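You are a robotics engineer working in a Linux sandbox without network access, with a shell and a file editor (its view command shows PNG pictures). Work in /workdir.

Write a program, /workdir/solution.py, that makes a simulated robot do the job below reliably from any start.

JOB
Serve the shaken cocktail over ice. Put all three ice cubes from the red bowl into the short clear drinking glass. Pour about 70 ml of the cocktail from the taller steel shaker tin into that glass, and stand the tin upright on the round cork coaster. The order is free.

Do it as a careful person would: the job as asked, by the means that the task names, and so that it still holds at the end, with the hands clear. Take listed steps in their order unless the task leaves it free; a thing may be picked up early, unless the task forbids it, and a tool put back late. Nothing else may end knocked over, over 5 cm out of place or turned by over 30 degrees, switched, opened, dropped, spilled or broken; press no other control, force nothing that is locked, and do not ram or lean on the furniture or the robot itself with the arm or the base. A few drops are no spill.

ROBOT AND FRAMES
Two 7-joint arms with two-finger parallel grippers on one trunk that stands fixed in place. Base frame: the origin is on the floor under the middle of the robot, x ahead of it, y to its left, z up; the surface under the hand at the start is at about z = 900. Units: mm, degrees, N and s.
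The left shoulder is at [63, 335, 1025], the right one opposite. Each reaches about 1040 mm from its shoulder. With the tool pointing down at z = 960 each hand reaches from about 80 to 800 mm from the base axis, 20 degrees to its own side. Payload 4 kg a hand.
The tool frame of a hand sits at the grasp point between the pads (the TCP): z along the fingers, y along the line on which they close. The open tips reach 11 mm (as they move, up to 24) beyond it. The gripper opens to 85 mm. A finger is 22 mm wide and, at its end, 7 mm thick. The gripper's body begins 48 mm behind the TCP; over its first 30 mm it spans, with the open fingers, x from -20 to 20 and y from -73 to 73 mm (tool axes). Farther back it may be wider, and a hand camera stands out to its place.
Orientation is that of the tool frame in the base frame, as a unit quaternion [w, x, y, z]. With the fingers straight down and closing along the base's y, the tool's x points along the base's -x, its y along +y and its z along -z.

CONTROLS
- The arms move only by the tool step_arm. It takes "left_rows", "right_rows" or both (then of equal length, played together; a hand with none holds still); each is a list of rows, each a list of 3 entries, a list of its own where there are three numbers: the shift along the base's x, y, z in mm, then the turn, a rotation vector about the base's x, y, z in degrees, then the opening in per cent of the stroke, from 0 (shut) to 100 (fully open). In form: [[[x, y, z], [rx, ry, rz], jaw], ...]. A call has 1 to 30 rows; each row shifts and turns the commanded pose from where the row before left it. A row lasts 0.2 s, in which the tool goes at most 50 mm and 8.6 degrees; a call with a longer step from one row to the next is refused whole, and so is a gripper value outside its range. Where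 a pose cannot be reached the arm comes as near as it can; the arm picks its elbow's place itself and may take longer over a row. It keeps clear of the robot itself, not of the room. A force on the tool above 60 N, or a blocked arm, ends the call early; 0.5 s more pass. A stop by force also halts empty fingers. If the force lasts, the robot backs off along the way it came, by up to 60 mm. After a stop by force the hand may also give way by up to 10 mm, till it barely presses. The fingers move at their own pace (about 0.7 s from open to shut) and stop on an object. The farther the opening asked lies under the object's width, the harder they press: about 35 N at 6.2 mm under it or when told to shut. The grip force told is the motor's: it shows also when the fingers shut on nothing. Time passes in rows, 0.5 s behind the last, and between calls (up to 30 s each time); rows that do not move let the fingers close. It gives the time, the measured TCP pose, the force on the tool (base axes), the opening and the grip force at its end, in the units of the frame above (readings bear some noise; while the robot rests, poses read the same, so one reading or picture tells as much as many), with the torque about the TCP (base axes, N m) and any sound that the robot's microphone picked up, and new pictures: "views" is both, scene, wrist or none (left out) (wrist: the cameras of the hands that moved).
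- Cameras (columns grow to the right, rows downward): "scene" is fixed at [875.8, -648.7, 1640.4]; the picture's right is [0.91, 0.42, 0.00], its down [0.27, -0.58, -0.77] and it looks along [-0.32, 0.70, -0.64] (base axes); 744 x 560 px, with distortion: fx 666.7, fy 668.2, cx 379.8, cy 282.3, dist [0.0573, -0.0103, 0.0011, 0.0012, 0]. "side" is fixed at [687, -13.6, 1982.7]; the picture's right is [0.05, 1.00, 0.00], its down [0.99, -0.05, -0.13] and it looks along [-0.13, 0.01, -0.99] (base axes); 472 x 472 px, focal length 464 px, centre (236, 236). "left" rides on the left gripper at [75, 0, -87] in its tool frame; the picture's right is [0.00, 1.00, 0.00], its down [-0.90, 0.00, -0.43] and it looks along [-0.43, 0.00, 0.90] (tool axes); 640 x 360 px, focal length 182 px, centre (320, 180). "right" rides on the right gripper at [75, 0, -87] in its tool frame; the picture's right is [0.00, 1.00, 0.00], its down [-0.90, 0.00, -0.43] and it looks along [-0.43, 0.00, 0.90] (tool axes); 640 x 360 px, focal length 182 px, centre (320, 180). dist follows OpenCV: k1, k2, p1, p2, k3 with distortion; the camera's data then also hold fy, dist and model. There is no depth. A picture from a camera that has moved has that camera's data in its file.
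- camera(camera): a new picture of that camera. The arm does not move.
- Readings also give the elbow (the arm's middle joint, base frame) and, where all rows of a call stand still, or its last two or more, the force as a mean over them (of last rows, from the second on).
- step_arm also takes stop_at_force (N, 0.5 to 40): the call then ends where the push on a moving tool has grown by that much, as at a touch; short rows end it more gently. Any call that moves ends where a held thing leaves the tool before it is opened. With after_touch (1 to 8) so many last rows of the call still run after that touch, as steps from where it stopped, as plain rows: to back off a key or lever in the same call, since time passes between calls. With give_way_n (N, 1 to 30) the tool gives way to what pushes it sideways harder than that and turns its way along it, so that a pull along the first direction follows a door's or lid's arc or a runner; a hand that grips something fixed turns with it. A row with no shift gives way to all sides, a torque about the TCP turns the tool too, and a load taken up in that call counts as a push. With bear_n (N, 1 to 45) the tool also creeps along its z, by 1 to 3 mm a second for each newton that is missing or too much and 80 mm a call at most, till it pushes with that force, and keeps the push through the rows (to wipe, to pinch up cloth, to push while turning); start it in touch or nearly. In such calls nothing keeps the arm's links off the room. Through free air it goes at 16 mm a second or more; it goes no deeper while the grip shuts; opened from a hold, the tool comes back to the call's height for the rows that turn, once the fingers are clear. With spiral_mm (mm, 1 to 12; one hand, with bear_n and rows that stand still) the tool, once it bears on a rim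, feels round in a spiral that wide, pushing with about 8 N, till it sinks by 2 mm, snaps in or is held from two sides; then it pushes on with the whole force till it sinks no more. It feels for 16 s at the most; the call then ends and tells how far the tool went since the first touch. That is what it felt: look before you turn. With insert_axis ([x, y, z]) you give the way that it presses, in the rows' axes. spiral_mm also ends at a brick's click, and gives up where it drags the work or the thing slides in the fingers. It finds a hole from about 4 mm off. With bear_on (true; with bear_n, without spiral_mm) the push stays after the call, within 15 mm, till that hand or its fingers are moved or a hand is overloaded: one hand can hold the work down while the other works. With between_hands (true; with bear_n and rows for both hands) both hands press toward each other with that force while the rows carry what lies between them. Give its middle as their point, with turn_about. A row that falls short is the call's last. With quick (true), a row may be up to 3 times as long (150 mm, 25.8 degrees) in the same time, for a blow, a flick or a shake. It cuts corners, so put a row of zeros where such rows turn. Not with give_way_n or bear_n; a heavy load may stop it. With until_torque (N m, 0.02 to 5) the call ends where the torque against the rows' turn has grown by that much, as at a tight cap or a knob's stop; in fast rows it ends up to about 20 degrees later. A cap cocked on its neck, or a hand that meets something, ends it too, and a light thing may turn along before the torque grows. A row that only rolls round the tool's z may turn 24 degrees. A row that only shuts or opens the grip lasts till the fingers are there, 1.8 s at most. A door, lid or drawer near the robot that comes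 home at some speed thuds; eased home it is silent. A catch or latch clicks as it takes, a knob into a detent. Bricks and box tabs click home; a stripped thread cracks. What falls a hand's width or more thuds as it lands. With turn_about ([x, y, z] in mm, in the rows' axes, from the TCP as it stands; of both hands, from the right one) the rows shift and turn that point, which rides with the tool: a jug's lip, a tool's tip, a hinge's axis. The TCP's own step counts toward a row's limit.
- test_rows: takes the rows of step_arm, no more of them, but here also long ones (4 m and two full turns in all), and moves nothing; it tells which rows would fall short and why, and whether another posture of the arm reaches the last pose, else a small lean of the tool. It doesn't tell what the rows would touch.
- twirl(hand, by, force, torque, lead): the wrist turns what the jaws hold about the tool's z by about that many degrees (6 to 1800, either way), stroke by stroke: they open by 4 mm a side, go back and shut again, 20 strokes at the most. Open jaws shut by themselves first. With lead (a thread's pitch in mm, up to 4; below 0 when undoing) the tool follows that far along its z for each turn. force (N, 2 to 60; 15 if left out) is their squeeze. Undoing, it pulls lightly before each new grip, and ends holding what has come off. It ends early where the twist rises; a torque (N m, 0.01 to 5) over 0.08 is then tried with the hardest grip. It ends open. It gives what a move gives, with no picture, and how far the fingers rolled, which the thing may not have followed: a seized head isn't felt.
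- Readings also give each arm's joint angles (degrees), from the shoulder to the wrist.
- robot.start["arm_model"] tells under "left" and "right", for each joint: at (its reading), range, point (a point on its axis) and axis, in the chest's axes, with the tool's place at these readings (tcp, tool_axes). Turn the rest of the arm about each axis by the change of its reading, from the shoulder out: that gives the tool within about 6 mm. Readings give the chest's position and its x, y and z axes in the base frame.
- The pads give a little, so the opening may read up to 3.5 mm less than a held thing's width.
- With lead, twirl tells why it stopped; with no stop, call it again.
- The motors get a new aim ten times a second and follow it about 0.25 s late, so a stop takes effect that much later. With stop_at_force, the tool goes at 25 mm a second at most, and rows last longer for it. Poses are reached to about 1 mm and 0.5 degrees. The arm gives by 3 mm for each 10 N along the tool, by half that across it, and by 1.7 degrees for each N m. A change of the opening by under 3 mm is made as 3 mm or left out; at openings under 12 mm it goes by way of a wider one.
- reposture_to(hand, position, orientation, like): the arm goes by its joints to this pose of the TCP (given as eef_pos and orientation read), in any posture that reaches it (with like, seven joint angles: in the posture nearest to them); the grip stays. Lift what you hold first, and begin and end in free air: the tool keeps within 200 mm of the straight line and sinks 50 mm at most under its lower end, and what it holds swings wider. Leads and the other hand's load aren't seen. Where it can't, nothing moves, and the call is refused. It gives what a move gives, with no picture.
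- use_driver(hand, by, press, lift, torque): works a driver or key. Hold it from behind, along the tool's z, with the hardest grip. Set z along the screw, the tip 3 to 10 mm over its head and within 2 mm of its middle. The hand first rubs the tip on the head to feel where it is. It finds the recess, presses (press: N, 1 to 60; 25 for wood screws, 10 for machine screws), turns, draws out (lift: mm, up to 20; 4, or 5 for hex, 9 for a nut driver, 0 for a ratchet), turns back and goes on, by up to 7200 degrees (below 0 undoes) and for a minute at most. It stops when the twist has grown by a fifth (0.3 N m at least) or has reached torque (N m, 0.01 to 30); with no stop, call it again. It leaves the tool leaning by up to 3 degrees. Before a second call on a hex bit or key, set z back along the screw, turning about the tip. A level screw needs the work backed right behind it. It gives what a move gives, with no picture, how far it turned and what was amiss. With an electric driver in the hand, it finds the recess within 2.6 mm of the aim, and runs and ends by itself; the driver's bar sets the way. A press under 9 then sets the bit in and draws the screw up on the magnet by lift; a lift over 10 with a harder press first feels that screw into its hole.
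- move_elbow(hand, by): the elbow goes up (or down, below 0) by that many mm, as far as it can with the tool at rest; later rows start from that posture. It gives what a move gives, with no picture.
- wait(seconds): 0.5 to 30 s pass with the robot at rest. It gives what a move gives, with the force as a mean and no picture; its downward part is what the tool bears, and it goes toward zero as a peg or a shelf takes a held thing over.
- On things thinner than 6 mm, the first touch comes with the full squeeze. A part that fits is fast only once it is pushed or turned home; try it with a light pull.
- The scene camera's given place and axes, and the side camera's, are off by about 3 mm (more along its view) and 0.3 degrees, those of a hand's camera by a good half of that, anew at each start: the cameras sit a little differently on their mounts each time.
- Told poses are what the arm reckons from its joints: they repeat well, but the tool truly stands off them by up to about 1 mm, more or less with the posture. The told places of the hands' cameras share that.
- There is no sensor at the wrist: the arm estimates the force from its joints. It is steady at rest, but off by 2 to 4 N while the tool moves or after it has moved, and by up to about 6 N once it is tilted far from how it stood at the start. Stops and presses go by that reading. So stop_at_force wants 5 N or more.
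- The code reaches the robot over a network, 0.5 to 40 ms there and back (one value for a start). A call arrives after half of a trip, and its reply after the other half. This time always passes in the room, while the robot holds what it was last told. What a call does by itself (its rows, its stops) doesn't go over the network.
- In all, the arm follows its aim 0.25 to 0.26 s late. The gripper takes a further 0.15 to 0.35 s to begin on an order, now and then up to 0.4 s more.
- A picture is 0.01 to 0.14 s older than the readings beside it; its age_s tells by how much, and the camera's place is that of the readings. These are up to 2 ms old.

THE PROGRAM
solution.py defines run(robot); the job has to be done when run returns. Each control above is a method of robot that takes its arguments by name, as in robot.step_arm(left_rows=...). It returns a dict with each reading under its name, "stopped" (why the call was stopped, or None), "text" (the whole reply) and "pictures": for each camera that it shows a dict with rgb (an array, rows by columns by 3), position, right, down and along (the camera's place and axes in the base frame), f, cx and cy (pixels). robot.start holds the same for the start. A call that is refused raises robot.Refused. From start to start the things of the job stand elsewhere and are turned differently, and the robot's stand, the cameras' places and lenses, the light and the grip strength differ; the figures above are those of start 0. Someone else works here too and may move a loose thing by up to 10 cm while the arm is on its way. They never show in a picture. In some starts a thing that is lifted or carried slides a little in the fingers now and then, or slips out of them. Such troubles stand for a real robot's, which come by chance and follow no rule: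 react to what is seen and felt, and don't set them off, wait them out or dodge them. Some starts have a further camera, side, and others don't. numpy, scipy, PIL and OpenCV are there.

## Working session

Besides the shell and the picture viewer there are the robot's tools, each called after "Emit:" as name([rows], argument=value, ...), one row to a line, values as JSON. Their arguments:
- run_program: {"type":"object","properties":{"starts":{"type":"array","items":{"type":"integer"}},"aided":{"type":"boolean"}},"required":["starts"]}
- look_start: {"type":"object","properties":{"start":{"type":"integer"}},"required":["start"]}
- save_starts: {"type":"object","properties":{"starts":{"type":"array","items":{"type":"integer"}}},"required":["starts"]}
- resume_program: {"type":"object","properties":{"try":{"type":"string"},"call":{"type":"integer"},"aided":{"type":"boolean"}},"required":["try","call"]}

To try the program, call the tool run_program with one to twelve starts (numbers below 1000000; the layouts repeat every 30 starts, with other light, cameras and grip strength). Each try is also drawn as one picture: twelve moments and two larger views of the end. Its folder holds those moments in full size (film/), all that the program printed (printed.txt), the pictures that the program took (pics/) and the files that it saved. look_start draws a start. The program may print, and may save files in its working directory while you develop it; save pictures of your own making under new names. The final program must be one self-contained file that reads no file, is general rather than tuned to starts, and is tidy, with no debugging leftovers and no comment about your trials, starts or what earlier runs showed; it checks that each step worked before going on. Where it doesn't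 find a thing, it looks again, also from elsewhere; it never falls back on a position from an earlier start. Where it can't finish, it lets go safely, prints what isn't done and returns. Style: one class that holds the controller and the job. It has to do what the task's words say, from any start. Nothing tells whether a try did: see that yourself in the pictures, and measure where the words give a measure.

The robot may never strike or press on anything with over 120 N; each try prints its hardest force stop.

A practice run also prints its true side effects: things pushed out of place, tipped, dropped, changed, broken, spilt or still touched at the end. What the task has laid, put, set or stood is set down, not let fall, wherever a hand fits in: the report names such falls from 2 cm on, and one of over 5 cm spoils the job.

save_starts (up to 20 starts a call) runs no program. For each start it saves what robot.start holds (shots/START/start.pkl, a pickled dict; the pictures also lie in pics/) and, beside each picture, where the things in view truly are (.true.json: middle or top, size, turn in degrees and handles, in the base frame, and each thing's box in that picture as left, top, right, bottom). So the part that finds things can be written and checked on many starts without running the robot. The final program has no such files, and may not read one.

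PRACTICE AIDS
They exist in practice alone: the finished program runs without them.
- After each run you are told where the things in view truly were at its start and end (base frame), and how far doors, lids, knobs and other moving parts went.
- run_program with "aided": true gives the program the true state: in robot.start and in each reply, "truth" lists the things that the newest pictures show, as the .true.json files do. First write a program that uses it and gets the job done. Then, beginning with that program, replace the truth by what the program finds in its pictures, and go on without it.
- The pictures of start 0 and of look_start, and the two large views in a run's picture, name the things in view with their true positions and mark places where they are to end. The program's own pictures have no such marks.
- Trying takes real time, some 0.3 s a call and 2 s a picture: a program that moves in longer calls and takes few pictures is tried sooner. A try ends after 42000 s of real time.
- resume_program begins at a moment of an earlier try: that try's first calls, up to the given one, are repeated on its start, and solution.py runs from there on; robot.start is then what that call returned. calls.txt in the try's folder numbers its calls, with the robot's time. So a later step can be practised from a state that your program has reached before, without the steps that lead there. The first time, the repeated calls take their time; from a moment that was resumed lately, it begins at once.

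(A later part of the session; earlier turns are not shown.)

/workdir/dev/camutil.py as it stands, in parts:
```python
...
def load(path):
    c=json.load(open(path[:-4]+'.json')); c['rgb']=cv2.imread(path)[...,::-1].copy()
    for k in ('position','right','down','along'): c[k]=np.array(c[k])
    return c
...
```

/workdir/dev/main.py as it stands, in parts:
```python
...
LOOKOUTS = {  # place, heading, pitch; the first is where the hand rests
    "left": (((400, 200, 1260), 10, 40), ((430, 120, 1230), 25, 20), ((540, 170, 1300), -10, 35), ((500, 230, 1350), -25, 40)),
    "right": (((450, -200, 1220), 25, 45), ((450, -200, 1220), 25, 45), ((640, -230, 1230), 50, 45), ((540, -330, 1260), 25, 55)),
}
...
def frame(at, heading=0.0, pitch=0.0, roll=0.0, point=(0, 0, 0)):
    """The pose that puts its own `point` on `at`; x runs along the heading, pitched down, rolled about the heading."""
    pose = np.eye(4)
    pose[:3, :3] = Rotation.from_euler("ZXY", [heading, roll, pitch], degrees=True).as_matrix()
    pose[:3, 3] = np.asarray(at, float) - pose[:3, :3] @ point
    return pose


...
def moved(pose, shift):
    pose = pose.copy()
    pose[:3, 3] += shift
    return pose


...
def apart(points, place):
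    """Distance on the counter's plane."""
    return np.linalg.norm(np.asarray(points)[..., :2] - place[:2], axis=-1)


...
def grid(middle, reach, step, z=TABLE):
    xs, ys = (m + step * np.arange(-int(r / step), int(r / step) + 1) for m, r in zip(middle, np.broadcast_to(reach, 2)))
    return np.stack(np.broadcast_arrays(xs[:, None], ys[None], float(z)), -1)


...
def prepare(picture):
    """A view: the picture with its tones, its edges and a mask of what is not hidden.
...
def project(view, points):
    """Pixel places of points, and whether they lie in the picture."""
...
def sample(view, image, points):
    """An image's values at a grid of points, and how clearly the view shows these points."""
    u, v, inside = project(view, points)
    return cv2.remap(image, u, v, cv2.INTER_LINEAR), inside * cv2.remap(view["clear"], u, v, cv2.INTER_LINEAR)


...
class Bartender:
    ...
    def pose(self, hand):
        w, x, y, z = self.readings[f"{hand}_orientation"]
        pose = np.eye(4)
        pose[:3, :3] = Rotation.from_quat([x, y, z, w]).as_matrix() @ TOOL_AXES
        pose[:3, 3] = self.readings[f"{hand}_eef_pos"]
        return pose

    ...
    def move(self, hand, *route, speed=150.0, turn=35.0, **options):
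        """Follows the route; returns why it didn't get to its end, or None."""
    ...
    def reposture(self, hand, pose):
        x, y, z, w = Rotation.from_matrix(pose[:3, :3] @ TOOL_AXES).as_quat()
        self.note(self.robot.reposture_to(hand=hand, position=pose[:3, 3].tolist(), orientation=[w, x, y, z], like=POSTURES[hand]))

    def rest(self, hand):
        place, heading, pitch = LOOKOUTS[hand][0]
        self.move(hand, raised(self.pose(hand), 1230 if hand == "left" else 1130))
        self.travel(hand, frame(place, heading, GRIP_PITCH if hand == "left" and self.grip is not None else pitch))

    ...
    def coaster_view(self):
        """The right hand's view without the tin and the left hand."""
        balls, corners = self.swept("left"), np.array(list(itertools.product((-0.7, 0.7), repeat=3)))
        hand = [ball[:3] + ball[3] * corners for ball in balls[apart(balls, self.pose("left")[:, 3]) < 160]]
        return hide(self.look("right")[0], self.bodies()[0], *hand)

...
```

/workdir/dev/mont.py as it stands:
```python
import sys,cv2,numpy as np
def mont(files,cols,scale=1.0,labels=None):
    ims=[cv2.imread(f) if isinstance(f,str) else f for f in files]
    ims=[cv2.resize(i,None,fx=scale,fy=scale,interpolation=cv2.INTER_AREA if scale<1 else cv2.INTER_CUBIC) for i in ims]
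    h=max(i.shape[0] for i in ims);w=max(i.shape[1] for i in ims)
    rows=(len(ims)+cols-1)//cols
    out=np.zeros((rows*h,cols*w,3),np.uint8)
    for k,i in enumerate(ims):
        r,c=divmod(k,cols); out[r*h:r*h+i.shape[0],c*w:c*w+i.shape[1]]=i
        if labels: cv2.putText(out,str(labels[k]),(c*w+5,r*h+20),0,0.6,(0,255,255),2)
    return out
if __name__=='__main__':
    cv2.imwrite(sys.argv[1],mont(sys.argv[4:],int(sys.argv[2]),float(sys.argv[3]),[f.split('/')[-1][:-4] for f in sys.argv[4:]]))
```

```bash
cd /workdir; grep -n "find_cubes" runs/030_start64/log.txt | cut -c1-260; ls runs/030_start64/*peek.pkl | xargs -n1 basename | tr '\n' ' '; ls runs/030_start60/*deliver*.pkl | xargs -n1 basename | tr '\n' ' '; cat > dev/crop.py <<'E'
import sys,pickle,cv2,numpy as np,glob
sys.path.insert(0,'dev')
import main as M
from mont import mont
name,z,half,scale,cols=sys.argv[1],float(sys.argv[2]),int(sys.argv[3]),float(sys.argv[4]),int(sys.argv[5])
ims=[];labs=[]
for f in sys.argv[6:]:
    d=pickle.load(open(f,'rb')); v=M.prepare(d['pictures']['right'])
    u,w,_=M.project(v,np.array([*d['places'][name],z]))
    u,w=int(np.clip(u,0,639)),int(np.clip(w,0,359))
    im=cv2.copyMakeBorder(v['rgb'][...,::-1],half,half,half,half,cv2.BORDER_CONSTANT)[w:w+2*half,u:u+2*half]
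    ims.append(im);labs.append(f.split('/')[-1][:3])
cv2.imwrite('view/a.png',mont(ims,cols,scale,labs))
E
python dev/crop.py bowl 920 50 4 3 $(ls runs/030_start64/*peek.pkl | tail -6); cp view/a.png view/b.png; python dev/crop.py glass 980 90 2 4 $(ls runs/030_start60/*deliver*.pkl | head -8)
```

```text
149: 143.1   find_cubes([view,view,view],[630.0, -248.0],46,3,904.00) -> [[600.0, -251.0, 0.0, 0.25],[629.0, -251.0, 0.0, 0.21],[657.0, -248.0, 7.5, 0.15]]
200: 182.2   find_cubes([view,view,view],[630.0, -247.0],46,2,904.00) -> [[629.0, -251.0, 90.0, 0.16],[656.0, -247.0, 97.5, 0.15]]
251: 217.6   find_cubes([view,view,view],[631.0, -248.0],46,1,904.00) -> [[609.0, -252.0, 37.5, 0.09]]
030_peek.pkl 031_peek.pkl 032_peek.pkl 037_peek.pkl 038_peek.pkl 039_peek.pkl 044_peek.pkl 045_peek.pkl 046_peek.pkl 034_deliver_cube.pkl 035_deliver_cube.pkl 041_deliver_cube.pkl 042_deliver_cube.pkl 048_deliver_cube.pkl 050_deliver_cube.pkl 051_deliver_cube.pkl 
```

View /workdir/view/b.png

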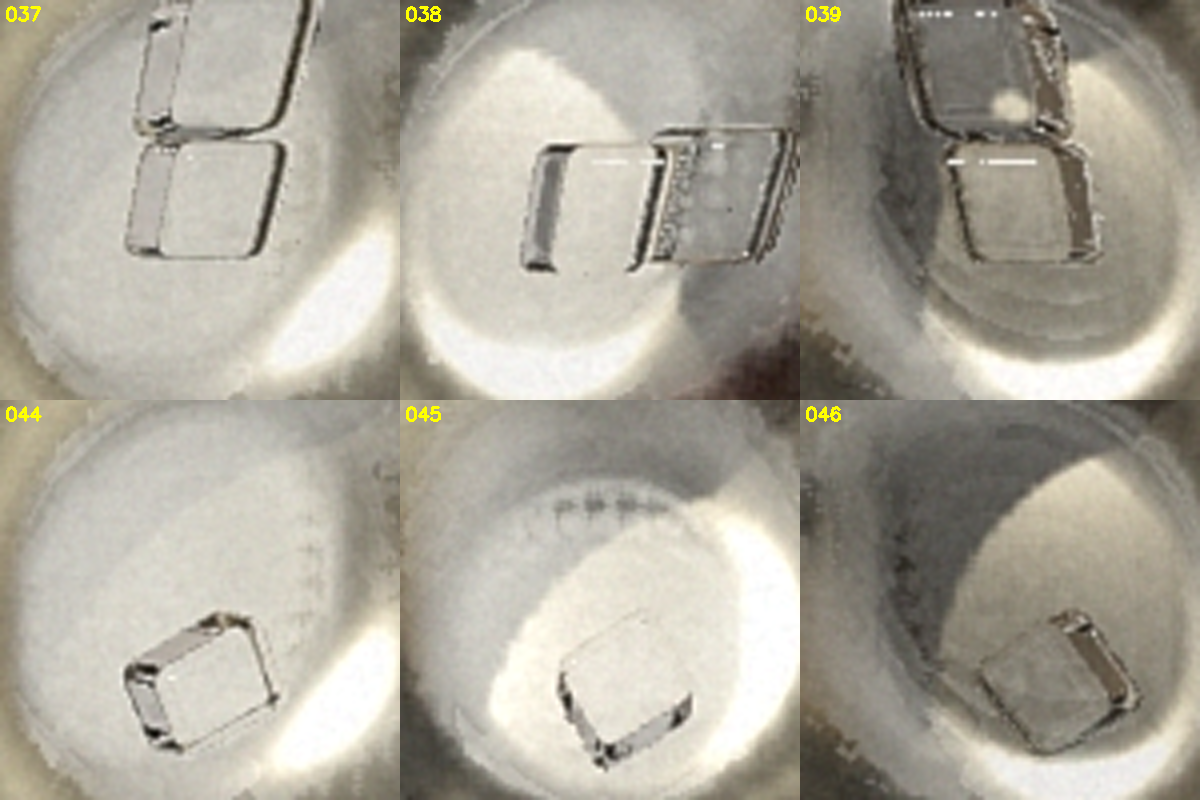

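View /workdir/view/a.png

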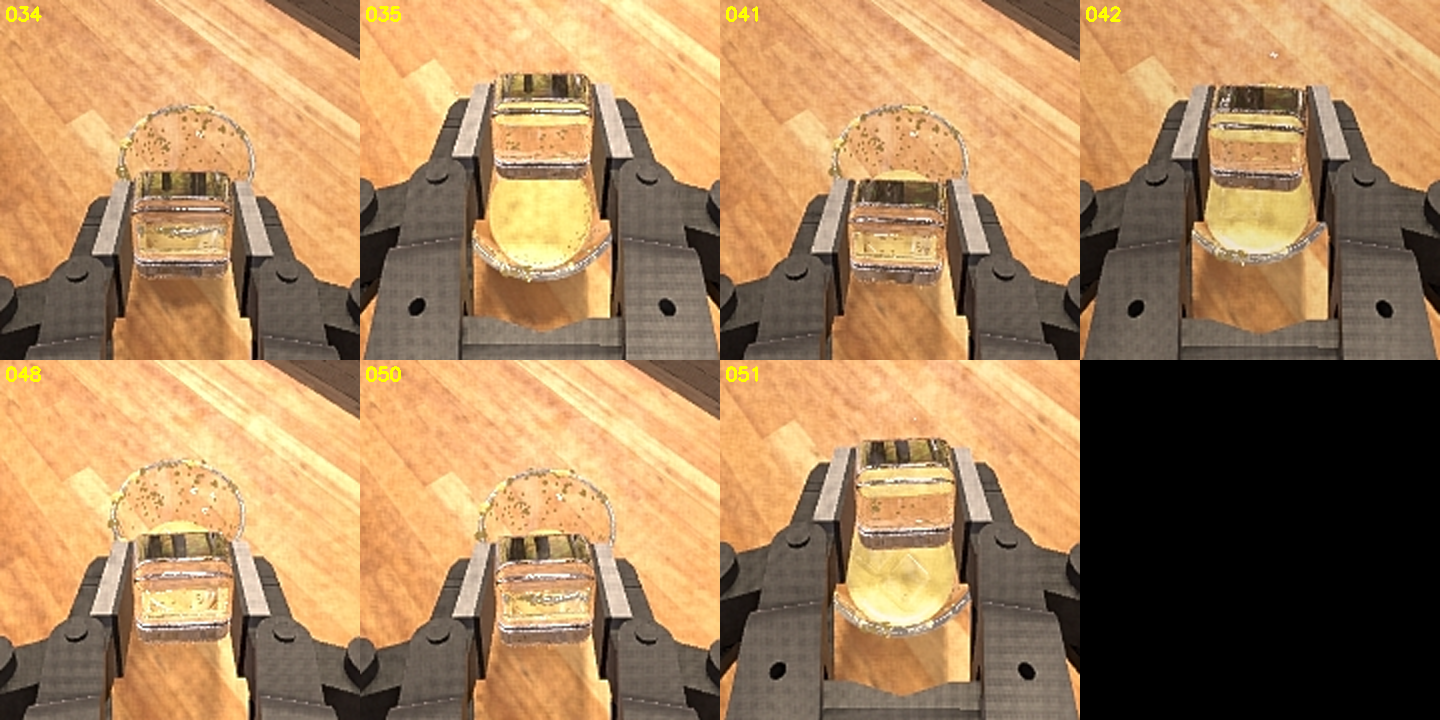

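```bash
cd /workdir; cat > dev/open1.py <<'E'


def run(robot):
    bot = Bartender(robot)
    print(robot.start["left_eef_pos"], robot.start["left_joint angles"])
    for hand in ("right", "left"):
        for k in range(6):
            try:
                bot.reposture(hand, frame(*LOOKOUTS[hand][1]))
                print(hand, "ok", k, bot.readings["time"], bot.readings[f"{hand}_joint angles"])
                break
            except robot.Refused as why:
                print(hand, k, why)
                bot.move(hand, moved(bot.pose(hand), (-8, 25 if hand == "left" else -25, 0)))
                print(bot.readings[f"{hand}_eef_pos"], bot.readings[f"{hand}_joint angles"])
    bot.rest("left")
    for goal in (frame((420, 400, 1360), 20, 40), frame((330, 520, 1380), 50, 40)):
        rows = bot.rows("left", [goal])
        reply = robot.test_rows(left_rows=rows)
        print({k: v for k, v in reply.items() if k != "pictures"})
    rows = bot.rows("right", [frame((500, -100, 1100), 0, 60), frame((569, 192, 1050), 0, 41), frame((600, 192, 930), 0, 56)])
    print({k: v for k, v in robot.test_rows(right_rows=rows).items() if k != "pictures"})
    print(bot.move("left", frame((420, 400, 1360), 20, 40)), bot.readings["left_joint angles"])
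    print({k: v for k, v in robot.test_rows(right_rows=rows).items() if k != "pictures"})
    print(bot.rest("left"), bot.readings["left_joint angles"])
E
cat dev/main.py dev/open1.py > solution.py
```

```text
(no output)
```

Emit:
run_program(starts=[73,35], aided=true)

```text
start 73: the program ran to its end; ended at 34 s after 13 calls; force stops 0; side effects: none; picture: runs/031_start73/film.png
truly, at the start (base frame, mm): ice cube middle [629.0, -300.0, 916.0], turned 90.0 degrees; cocktail glass middle [644.0, 131.0, 958.0], turned -78.0 degrees; ice cube middle [658.0, -297.0, 916.0], turned 90.0 degrees; ice cube middle [598.0, -300.0, 917.0], turned 90.0 degrees; large shaker tin middle [410.0, 74.0, 989.0], turned -167.0 degrees; coaster middle [892.0, 92.0, 903.0], turned 86.0 degrees; rosemary sprig middle [453.0, 214.0, 904.0], turned -30.0 degrees; rosemary sprig middle [464.0, 259.0, 922.0], turned 166.0 degrees; rosemary sprig middle [508.0, 199.0, 909.0], turned -11.0 degrees; rosemary sprig middle [448.0, 264.0, 904.0], turned -53.0 degrees; cocktail strainer middle [507.0, -165.0, 908.0], turned 116.0 degrees; rosemary sprig middle [508.0, 257.0, 922.0], turned -100.0 degrees; rosemary sprig middle [486.0, 258.0, 913.0], turned 175.0 degrees; rosemary sprig middle [490.0, 254.0, 904.0], turned -54.0 degrees; rosemary sprig middle [482.0, 282.0, 911.0], turned 174.0 degrees; rosemary sprig middle [534.0, 247.0, 904.0], turned -55.0 degrees
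truly, at the end (base frame, mm): ice cube middle [629.0, -300.0, 916.0], turned 90.0 degrees; cocktail glass middle [644.0, 131.0, 958.0], turned -78.0 degrees; ice cube middle [658.0, -297.0, 916.0], turned 90.0 degrees; ice cube middle [598.0, -300.0, 917.0], turned 90.0 degrees; large shaker tin middle [410.0, 74.0, 989.0], turned -167.0 degrees; coaster middle [892.0, 92.0, 903.0], turned 86.0 degrees; cocktail strainer middle [507.0, -165.0, 908.0], turned 116.0 degrees; red ice bowl middle [628.0, -297.0, 948.0], turned 90.0 degrees; rosemary sprig middle [464.0, 259.0, 922.0], turned 166.0 degrees; twist-off cap middle [562.0, 478.0, 1124.0], turned 74.0 degrees; rosemary sprig middle [508.0, 257.0, 922.0], turned -100.0 degrees; rosemary sprig middle [453.0, 214.0, 904.0], turned -30.0 degrees; whiskey bottle middle [603.0, 380.0, 1058.0], turned 68.0 degrees; rosemary sprig middle [486.0, 258.0, 913.0], turned 175.0 degrees; rosemary sprig middle [448.0, 264.0, 904.0], turned -53.0 degrees; rosemary sprig middle [482.0, 282.0, 911.0], turned 174.0 degrees
6.1, -24.4, 20.4, 84.3, -132.9, -84.2, 135.4]
{'stopped': None, 'text': 'every row is in reach', 'every row is in reach': '', 'truth': [{'name': 'ice cube', 'centre': [629.0, -300.0, 916.0], 'size': [32.0, 28.0, 24.0], 'yaw': 90.0, 'tilt': 0, 'foot_top_z': [904.0, 928.0]}, {'name': 'cocktail glass', 'centre': [644.0, 131.0, 958.0], 'size': [76.0, 74.0, 115.0], 'yaw': -78.0, 'tilt': 0, 'foot_top_z': [900.0, 1015.0]}, {'name': 'ice cube', 'centre': [658.0, -297.0, 916.0], 'size': [32.0, 29.0, 24.0], 'yaw': 90.0, 'tilt': 0, 'foot_top_z': [904.0, 928.0]}, {'name': 'ice cube', 'centre': [598.0, -300.0, 917.0], 'size': [32.0, 29.0, 25.0], 'yaw': 90.0, 'tilt': 0, 'foot_top_z': [904.0, 929.0]}, {'name': 'large shaker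 tin', 'centre': [410.0, 74.0, 989.0], 'size': [94.0, 94.0, 178.0], 'yaw': -167.0, 'tilt': 0, 'foot_top_z': [900.0, 1078.0]}, {'name': 'coaster', 'centre': [892.0, 92.0, 903.0], 'size': [100.0, 100.0, 6.0], 'yaw': 86.0, 'tilt': 0, 'foot_top_z': [900.0, 906.0]}, {'name': 'twist-off cap', 'centre': [562.0, 478.0, 1124.0], 'size': [31.0, 31.0, 7.0], 'yaw': 74.0, 'tilt': 0, 'foot_top_z': [1121.0, 1128.0]}, {'name': 'twist-off cap', 'centre': [544.0, 574.0, 1124.0], 'size': [31.0, 31.0, 7.0], 'yaw': 42.0, 'tilt': 0, 'foot_top_z': [1121.0, 1128.0]}, {'name': 'cocktail strainer', 'centre': [507.0, -165.0, 908.0], 'size': [166.0, 116.0, 17.0], 'yaw': 116.0, 'tilt': 180, 'foot_top_z': [900.0, 917.0]}, {'name': 'red ice bowl', 'centre': [628.0, -297.0, 948.0], 'size': [185.0, 185.0, 97.0], 'yaw': 90.0, 'tilt': 0, 'foot_top_z': [900.0, 997.0]}, {'name': 'whiskey bottle', 'centre': [603.0, 380.0, 1058.0], 'size': [125.0, 88.0, 316.0], 'yaw': 68.0, 'tilt': 0, 'foot_top_z': [900.0, 1216.0]}, {'name': 'syrup bottle', 'centre': [461.0, 446.0, 997.0], 'size': [58.0, 58.0, 194.0], 'yaw': 70.0, 'tilt': 0, 'foot_top_z': [900.0, 1094.0]}, {'name': 'black pestle', 'centre': [407.0, -478.0, 946.0], 'size': [32.0, 32.0, 105.0], 'yaw': 123.0, 'tilt': 64, 'foot_top_z': [909.0, 984.0]}, {'name': 'rosemary sprig', 'centre': [391.0, -493.0, 934.0], 'size': [97.0, 20.0, 8.0], 'yaw': 117.0, 'tilt': 28, 'foot_top_z': [908.0, 961.0]}, {'name': 'glass citrus juicer', 'centre': [703.0, -110.0, 941.0], 'size': [188.0, 163.0, 83.0], 'yaw': 174.0, 'tilt': 0, 'foot_top_z': [900.0, 983.0]}, {'name': 'cream soda bottle', 'centre': [562.0, 478.0, 1012.0], 'size': [61.0, 61.0, 224.0], 'yaw': 74.0, 'tilt': 0, 'foot_top_z': [900.0, 1124.0]}]}
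None [57.9, -15.2, -0.3, 100.2, -133.0, -77.1, 108.4]

start 35: the program ran to its end; ended at 26 s after 11 calls; force stops 0; side effects: none; picture: runs/031_start35/film.png
truly, at the start (base frame, mm): ice cube middle [579.0, -300.0, 916.0], turned 90.0 degrees; cocktail glass middle [788.0, 148.0, 958.0], turned 156.0 degrees; ice cube middle [608.0, -297.0, 916.0], turned 90.0 degrees; ice cube middle [548.0, -300.0, 917.0], turned 90.0 degrees; large shaker tin middle [406.0, 46.0, 989.0], turned 123.0 degrees; coaster middle [592.0, 98.0, 903.0], turned 67.0 degrees; black pestle middle [357.0, -478.0, 946.0], turned 123.0 degrees; rosemary sprig middle [341.0, -493.0, 934.0], turned 117.0 degrees; small shaker tin middle [463.0, -632.0, 970.0], turned 90.0 degrees; white mortar middle [366.0, -494.0, 925.0], turned 90.0 degrees; rosemary sprig middle [403.0, 214.0, 904.0], turned -30.0 degrees; rosemary sprig middle [458.0, 199.0, 909.0], turned -11.0 degrees; rosemary sprig middle [414.0, 258.0, 922.0], turned 166.0 degrees; rosemary sprig middle [458.0, 257.0, 922.0], turned -100.0 degrees; rosemary sprig middle [437.0, 257.0, 913.0], turned 175.0 degrees; rosemary sprig middle [398.0, 264.0, 904.0], turned -53.0 degrees
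truly, at the end (base frame, mm): ice cube middle [579.0, -300.0, 916.0], turned 90.0 degrees; cocktail glass middle [788.0, 148.0, 958.0], turned 156.0 degrees; ice cube middle [608.0, -297.0, 916.0], turned 90.0 degrees; ice cube middle [548.0, -300.0, 917.0], turned 90.0 degrees; large shaker tin middle [406.0, 46.0, 989.0], turned 123.0 degrees; coaster middle [592.0, 98.0, 903.0], turned 67.0 degrees; cocktail strainer middle [457.0, -166.0, 908.0], turned 116.0 degrees; red ice bowl middle [578.0, -297.0, 948.0], turned 90.0 degrees; twist-off cap middle [512.0, 478.0, 1124.0], turned 74.0 degrees; whiskey bottle middle [554.0, 380.0, 1058.0], turned 68.0 degrees; rosemary sprig middle [414.0, 258.0, 922.0], turned 166.0 degrees; rosemary sprig middle [458.0, 257.0, 922.0], turned -100.0 degrees; rosemary sprig middle [437.0, 257.0, 913.0], turned 175.0 degrees; rosemary sprig middle [403.0, 214.0, 904.0], turned -30.0 degrees; rosemary sprig middle [458.0, 199.0, 909.0], turned -11.0 degrees; rosemary sprig middle [432.0, 282.0, 911.0], turned 174.0 degrees
4.1, 20.1, 84.1, -133.0, -84.3, 134.8]
{'stopped': None, 'text': 'every row is in reach', 'every row is in reach': '', 'truth': [{'name': 'ice cube', 'centre': [579.0, -300.0, 916.0], 'size': [32.0, 28.0, 24.0], 'yaw': 90.0, 'tilt': 0, 'foot_top_z': [904.0, 928.0]}, {'name': 'cocktail glass', 'centre': [788.0, 148.0, 958.0], 'size': [76.0, 74.0, 115.0], 'yaw': 156.0, 'tilt': 0, 'foot_top_z': [900.0, 1015.0]}, {'name': 'ice cube', 'centre': [608.0, -297.0, 916.0], 'size': [32.0, 29.0, 24.0], 'yaw': 90.0, 'tilt': 0, 'foot_top_z': [904.0, 928.0]}, {'name': 'ice cube', 'centre': [548.0, -300.0, 917.0], 'size': [32.0, 29.0, 25.0], 'yaw': 90.0, 'tilt': 0, 'foot_top_z': [904.0, 929.0]}, {'name': 'large shaker tin',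 'centre': [406.0, 46.0, 989.0], 'size': [94.0, 94.0, 178.0], 'yaw': 123.0, 'tilt': 0, 'foot_top_z': [900.0, 1078.0]}, {'name': 'coaster', 'centre': [592.0, 98.0, 903.0], 'size': [100.0, 100.0, 6.0], 'yaw': 67.0, 'tilt': 0, 'foot_top_z': [900.0, 906.0]}, {'name': 'twist-off cap', 'centre': [512.0, 478.0, 1124.0], 'size': [31.0, 31.0, 7.0], 'yaw': 74.0, 'tilt': 0, 'foot_top_z': [1121.0, 1128.0]}, {'name': 'twist-off cap', 'centre': [494.0, 574.0, 1124.0], 'size': [31.0, 31.0, 7.0], 'yaw': 42.0, 'tilt': 0, 'foot_top_z': [1121.0, 1128.0]}, {'name': 'cocktail strainer', 'centre': [457.0, -166.0, 908.0], 'size': [166.0, 116.0, 17.0], 'yaw': 116.0, 'tilt': 180, 'foot_top_z': [900.0, 917.0]}, {'name': 'red ice bowl', 'centre': [578.0, -297.0, 948.0], 'size': [185.0, 185.0, 97.0], 'yaw': 90.0, 'tilt': 0, 'foot_top_z': [900.0, 997.0]}, {'name': 'whiskey bottle', 'centre': [554.0, 380.0, 1058.0], 'size': [125.0, 88.0, 316.0], 'yaw': 68.0, 'tilt': 0, 'foot_top_z': [900.0, 1216.0]}, {'name': 'glass citrus juicer', 'centre': [653.0, -111.0, 941.0], 'size': [188.0, 163.0, 83.0], 'yaw': 174.0, 'tilt': 0, 'foot_top_z': [900.0, 983.0]}, {'name': 'stripped rosemary stalk', 'centre': [665.0, -235.0, 901.0], 'size': [85.0, 5.0, 3.0], 'yaw': -115.0, 'tilt': 20, 'foot_top_z': [899.0, 904.0]}, {'name': 'syrup bottle', 'centre': [411.0, 446.0, 997.0], 'size': [58.0, 58.0, 194.0], 'yaw': 70.0, 'tilt': 0, 'foot_top_z': [900.0, 1094.0]}, {'name': 'cream soda bottle', 'centre': [512.0, 478.0, 1012.0], 'size': [61.0, 61.0, 224.0], 'yaw': 74.0, 'tilt': 0, 'foot_top_z': [900.0, 1124.0]}, {'name': 'black pestle', 'centre': [357.0, -478.0, 946.0], 'size': [32.0, 32.0, 105.0], 'yaw': 123.0, 'tilt': 64, 'foot_top_z': [909.0, 984.0]}]}
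None [58.8, -15.3, 0.3, 100.3, -132.8, -77.1, 108.3]
```

```bash
cd /workdir; for s in 73 35; do sed "s/'truth'.*//" runs/031_start$s/printed.txt | cut -c1-900; done
```

```text
[363.4, 98.9, 1225.7] [30.6, 11.8, -9.1, 60.2, 2.0, 108.3, 140.9]
right ok 0 7.3 [13.5, -16.6, 2.1, 104.8, -12.6, 48.1, 18.5]
left 0 it found no way there; nothing moved
[355.1, 124.0, 1225.6] [28.0, 8.5, -8.5, 64.2, 1.3, 107.4, 143.7]
left ok 1 26.9 [60.3, 8.0, -13.6, 102.3, -109.8, -91.8, 68.1]
{'stopped': None, 'text': 'every row is in reach', 'every row is in reach': '', 
{'stopped': None, 'text': 'every row is in reach', 'every row is in reach': '', 
{'stopped': None, 'text': 'right hand would fall short: row 2, 3 (row 2: the arm would meet the other arm; short by 115.0 mm and 7.0 degrees; another posture of the arm reaches the last pose)', 'right hand would fall short': 'row 2, 3 (row 2: the arm would meet the other arm; short by 115.0 mm and 7.0 degrees; another posture of the arm reaches the last pose)', 
None [56.1, -24.4, 20.4, 84.3, -132.9, -84.2, 135.4]
{'stopped': None, 'text': 'every row is in reach', 'every row is in reach': '', 
None [57.9, -15.2, -0.3, 100.2, -133.0, -77.1, 108.4]
[369.3, 72.9, 1226.2] [37.1, 14.6, -3.7, 56.2, 1.0, 109.2, 139.6]
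right ok 0 8.1 [16.1, -16.6, 3.5, 104.7, -10.8, 48.0, 16.8]
left ok 0 18.9 [57.8, 8.1, -16.4, 102.2, -109.5, -92.1, 68.0]
{'stopped': None, 'text': 'every row is in reach', 'every row is in reach': '', 
{'stopped': None, 'text': 'every row is in reach', 'every row is in reach': '', 
{'stopped': None, 'text': 'right hand would fall short: row 2, 3 (row 2: the arm would meet the other arm; short by 115.0 mm and 7.0 degrees; another posture of the arm reaches the last pose)', 'right hand would fall short': 'row 2, 3 (row 2: the arm would meet the other arm; short by 115.0 mm and 7.0 degrees; another posture of the arm reaches the last pose)', 
None [55.5, -24.1, 20.1, 84.1, -133.0, -84.3, 134.8]
{'stopped': None, 'text': 'every row is in reach', 'every row is in reach': '', 
None [58.8, -15.3, 0.3, 100.3, -132.8, -77.1, 108.3]
```

```bash
cd /workdir; cat > dev/ck2.py <<'E'
import sys,pickle,cv2,numpy as np,glob,itertools,types
sys.path.insert(0,'dev')
import main as M
st=pickle.load(open('shots/0/start.pkl','rb'))
def load(f):
    d=pickle.load(open(f,'rb')); b=M.Bartender(types.SimpleNamespace(start=st)); b.readings.update(d['readings']); b.places=d['places']; b.grip=d['grip']
    b.look=lambda *c:[M.prepare(d['pictures']['right'])]
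    return b.coaster_view(),d['places']['coaster'],b.pose('left')[2,3]
def corr(before,view,place,own,off=(0,0),sig=1.5,pre=0):
    plane=M.grid(place,46,1.5,M.COASTER_TOP); g=[];m=M.apart(plane,place)<46
    for k,v in enumerate((before,view)):
        light=v['tones'][...,0]
        if pre: light=cv2.GaussianBlur(light,(0,0),pre)
        gr,seen=M.sample(v if own else view,np.tanh((light-cv2.GaussianBlur(light,(0,0),sig))/0.02),plane+(np.array([*off,0]) if k==0 else 0))
        g.append(gr)
        if k: m&=seen>0.9
    return np.corrcoef(g[0][m],g[1][m])[0,1]
for run in sorted(glob.glob('runs/028*')+glob.glob('runs/030*')):
    before=None;out=[]
    for f in sorted(glob.glob(run+'/*_coaster_view.pkl'))[:8]:
        v,p,z=load(f)
        if z>1100: before=v; continue
        false=[corr(before,v,p,True,o) for o in ((25,0),(0,25),(-25,0),(0,-25),(40,40),(-40,40))]
        out.append(f"{corr(before,v,p,False):.2f}/{corr(before,v,p,True):.2f}/{max(corr(before,v,p,True,o) for o in itertools.product((-2,0,2),repeat=2)):.2f} (f {max(false):.2f})")
    print(run[5:],*out)
E
python dev/ck2.py
```

```text
028_start10
028_start16
028_start3
028_start38
030_start60 0.82/0.82/0.82 (f 0.02) 0.64/0.65/0.65 (f 0.16)
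030_start64 0.76/0.76/0.76 (f 0.05) 0.71/0.70/0.70 (f 0.08)
030_start66 0.71/0.71/0.71 (f 0.04) 0.44/0.44/0.44 (f 0.31)
030_start69 0.87/0.88/0.88 (f 0.11) 0.75/0.76/0.76 (f 0.16)
030_start73
030_start74 0.28/0.29/0.29 (f 0.11) 0.38/0.39/0.39 (f 0.08) 0.31/0.31/0.31 (f 0.18) 0.60/0.60/0.60 (f 0.06) 0.21/0.22/0.27 (f 0.31)
```

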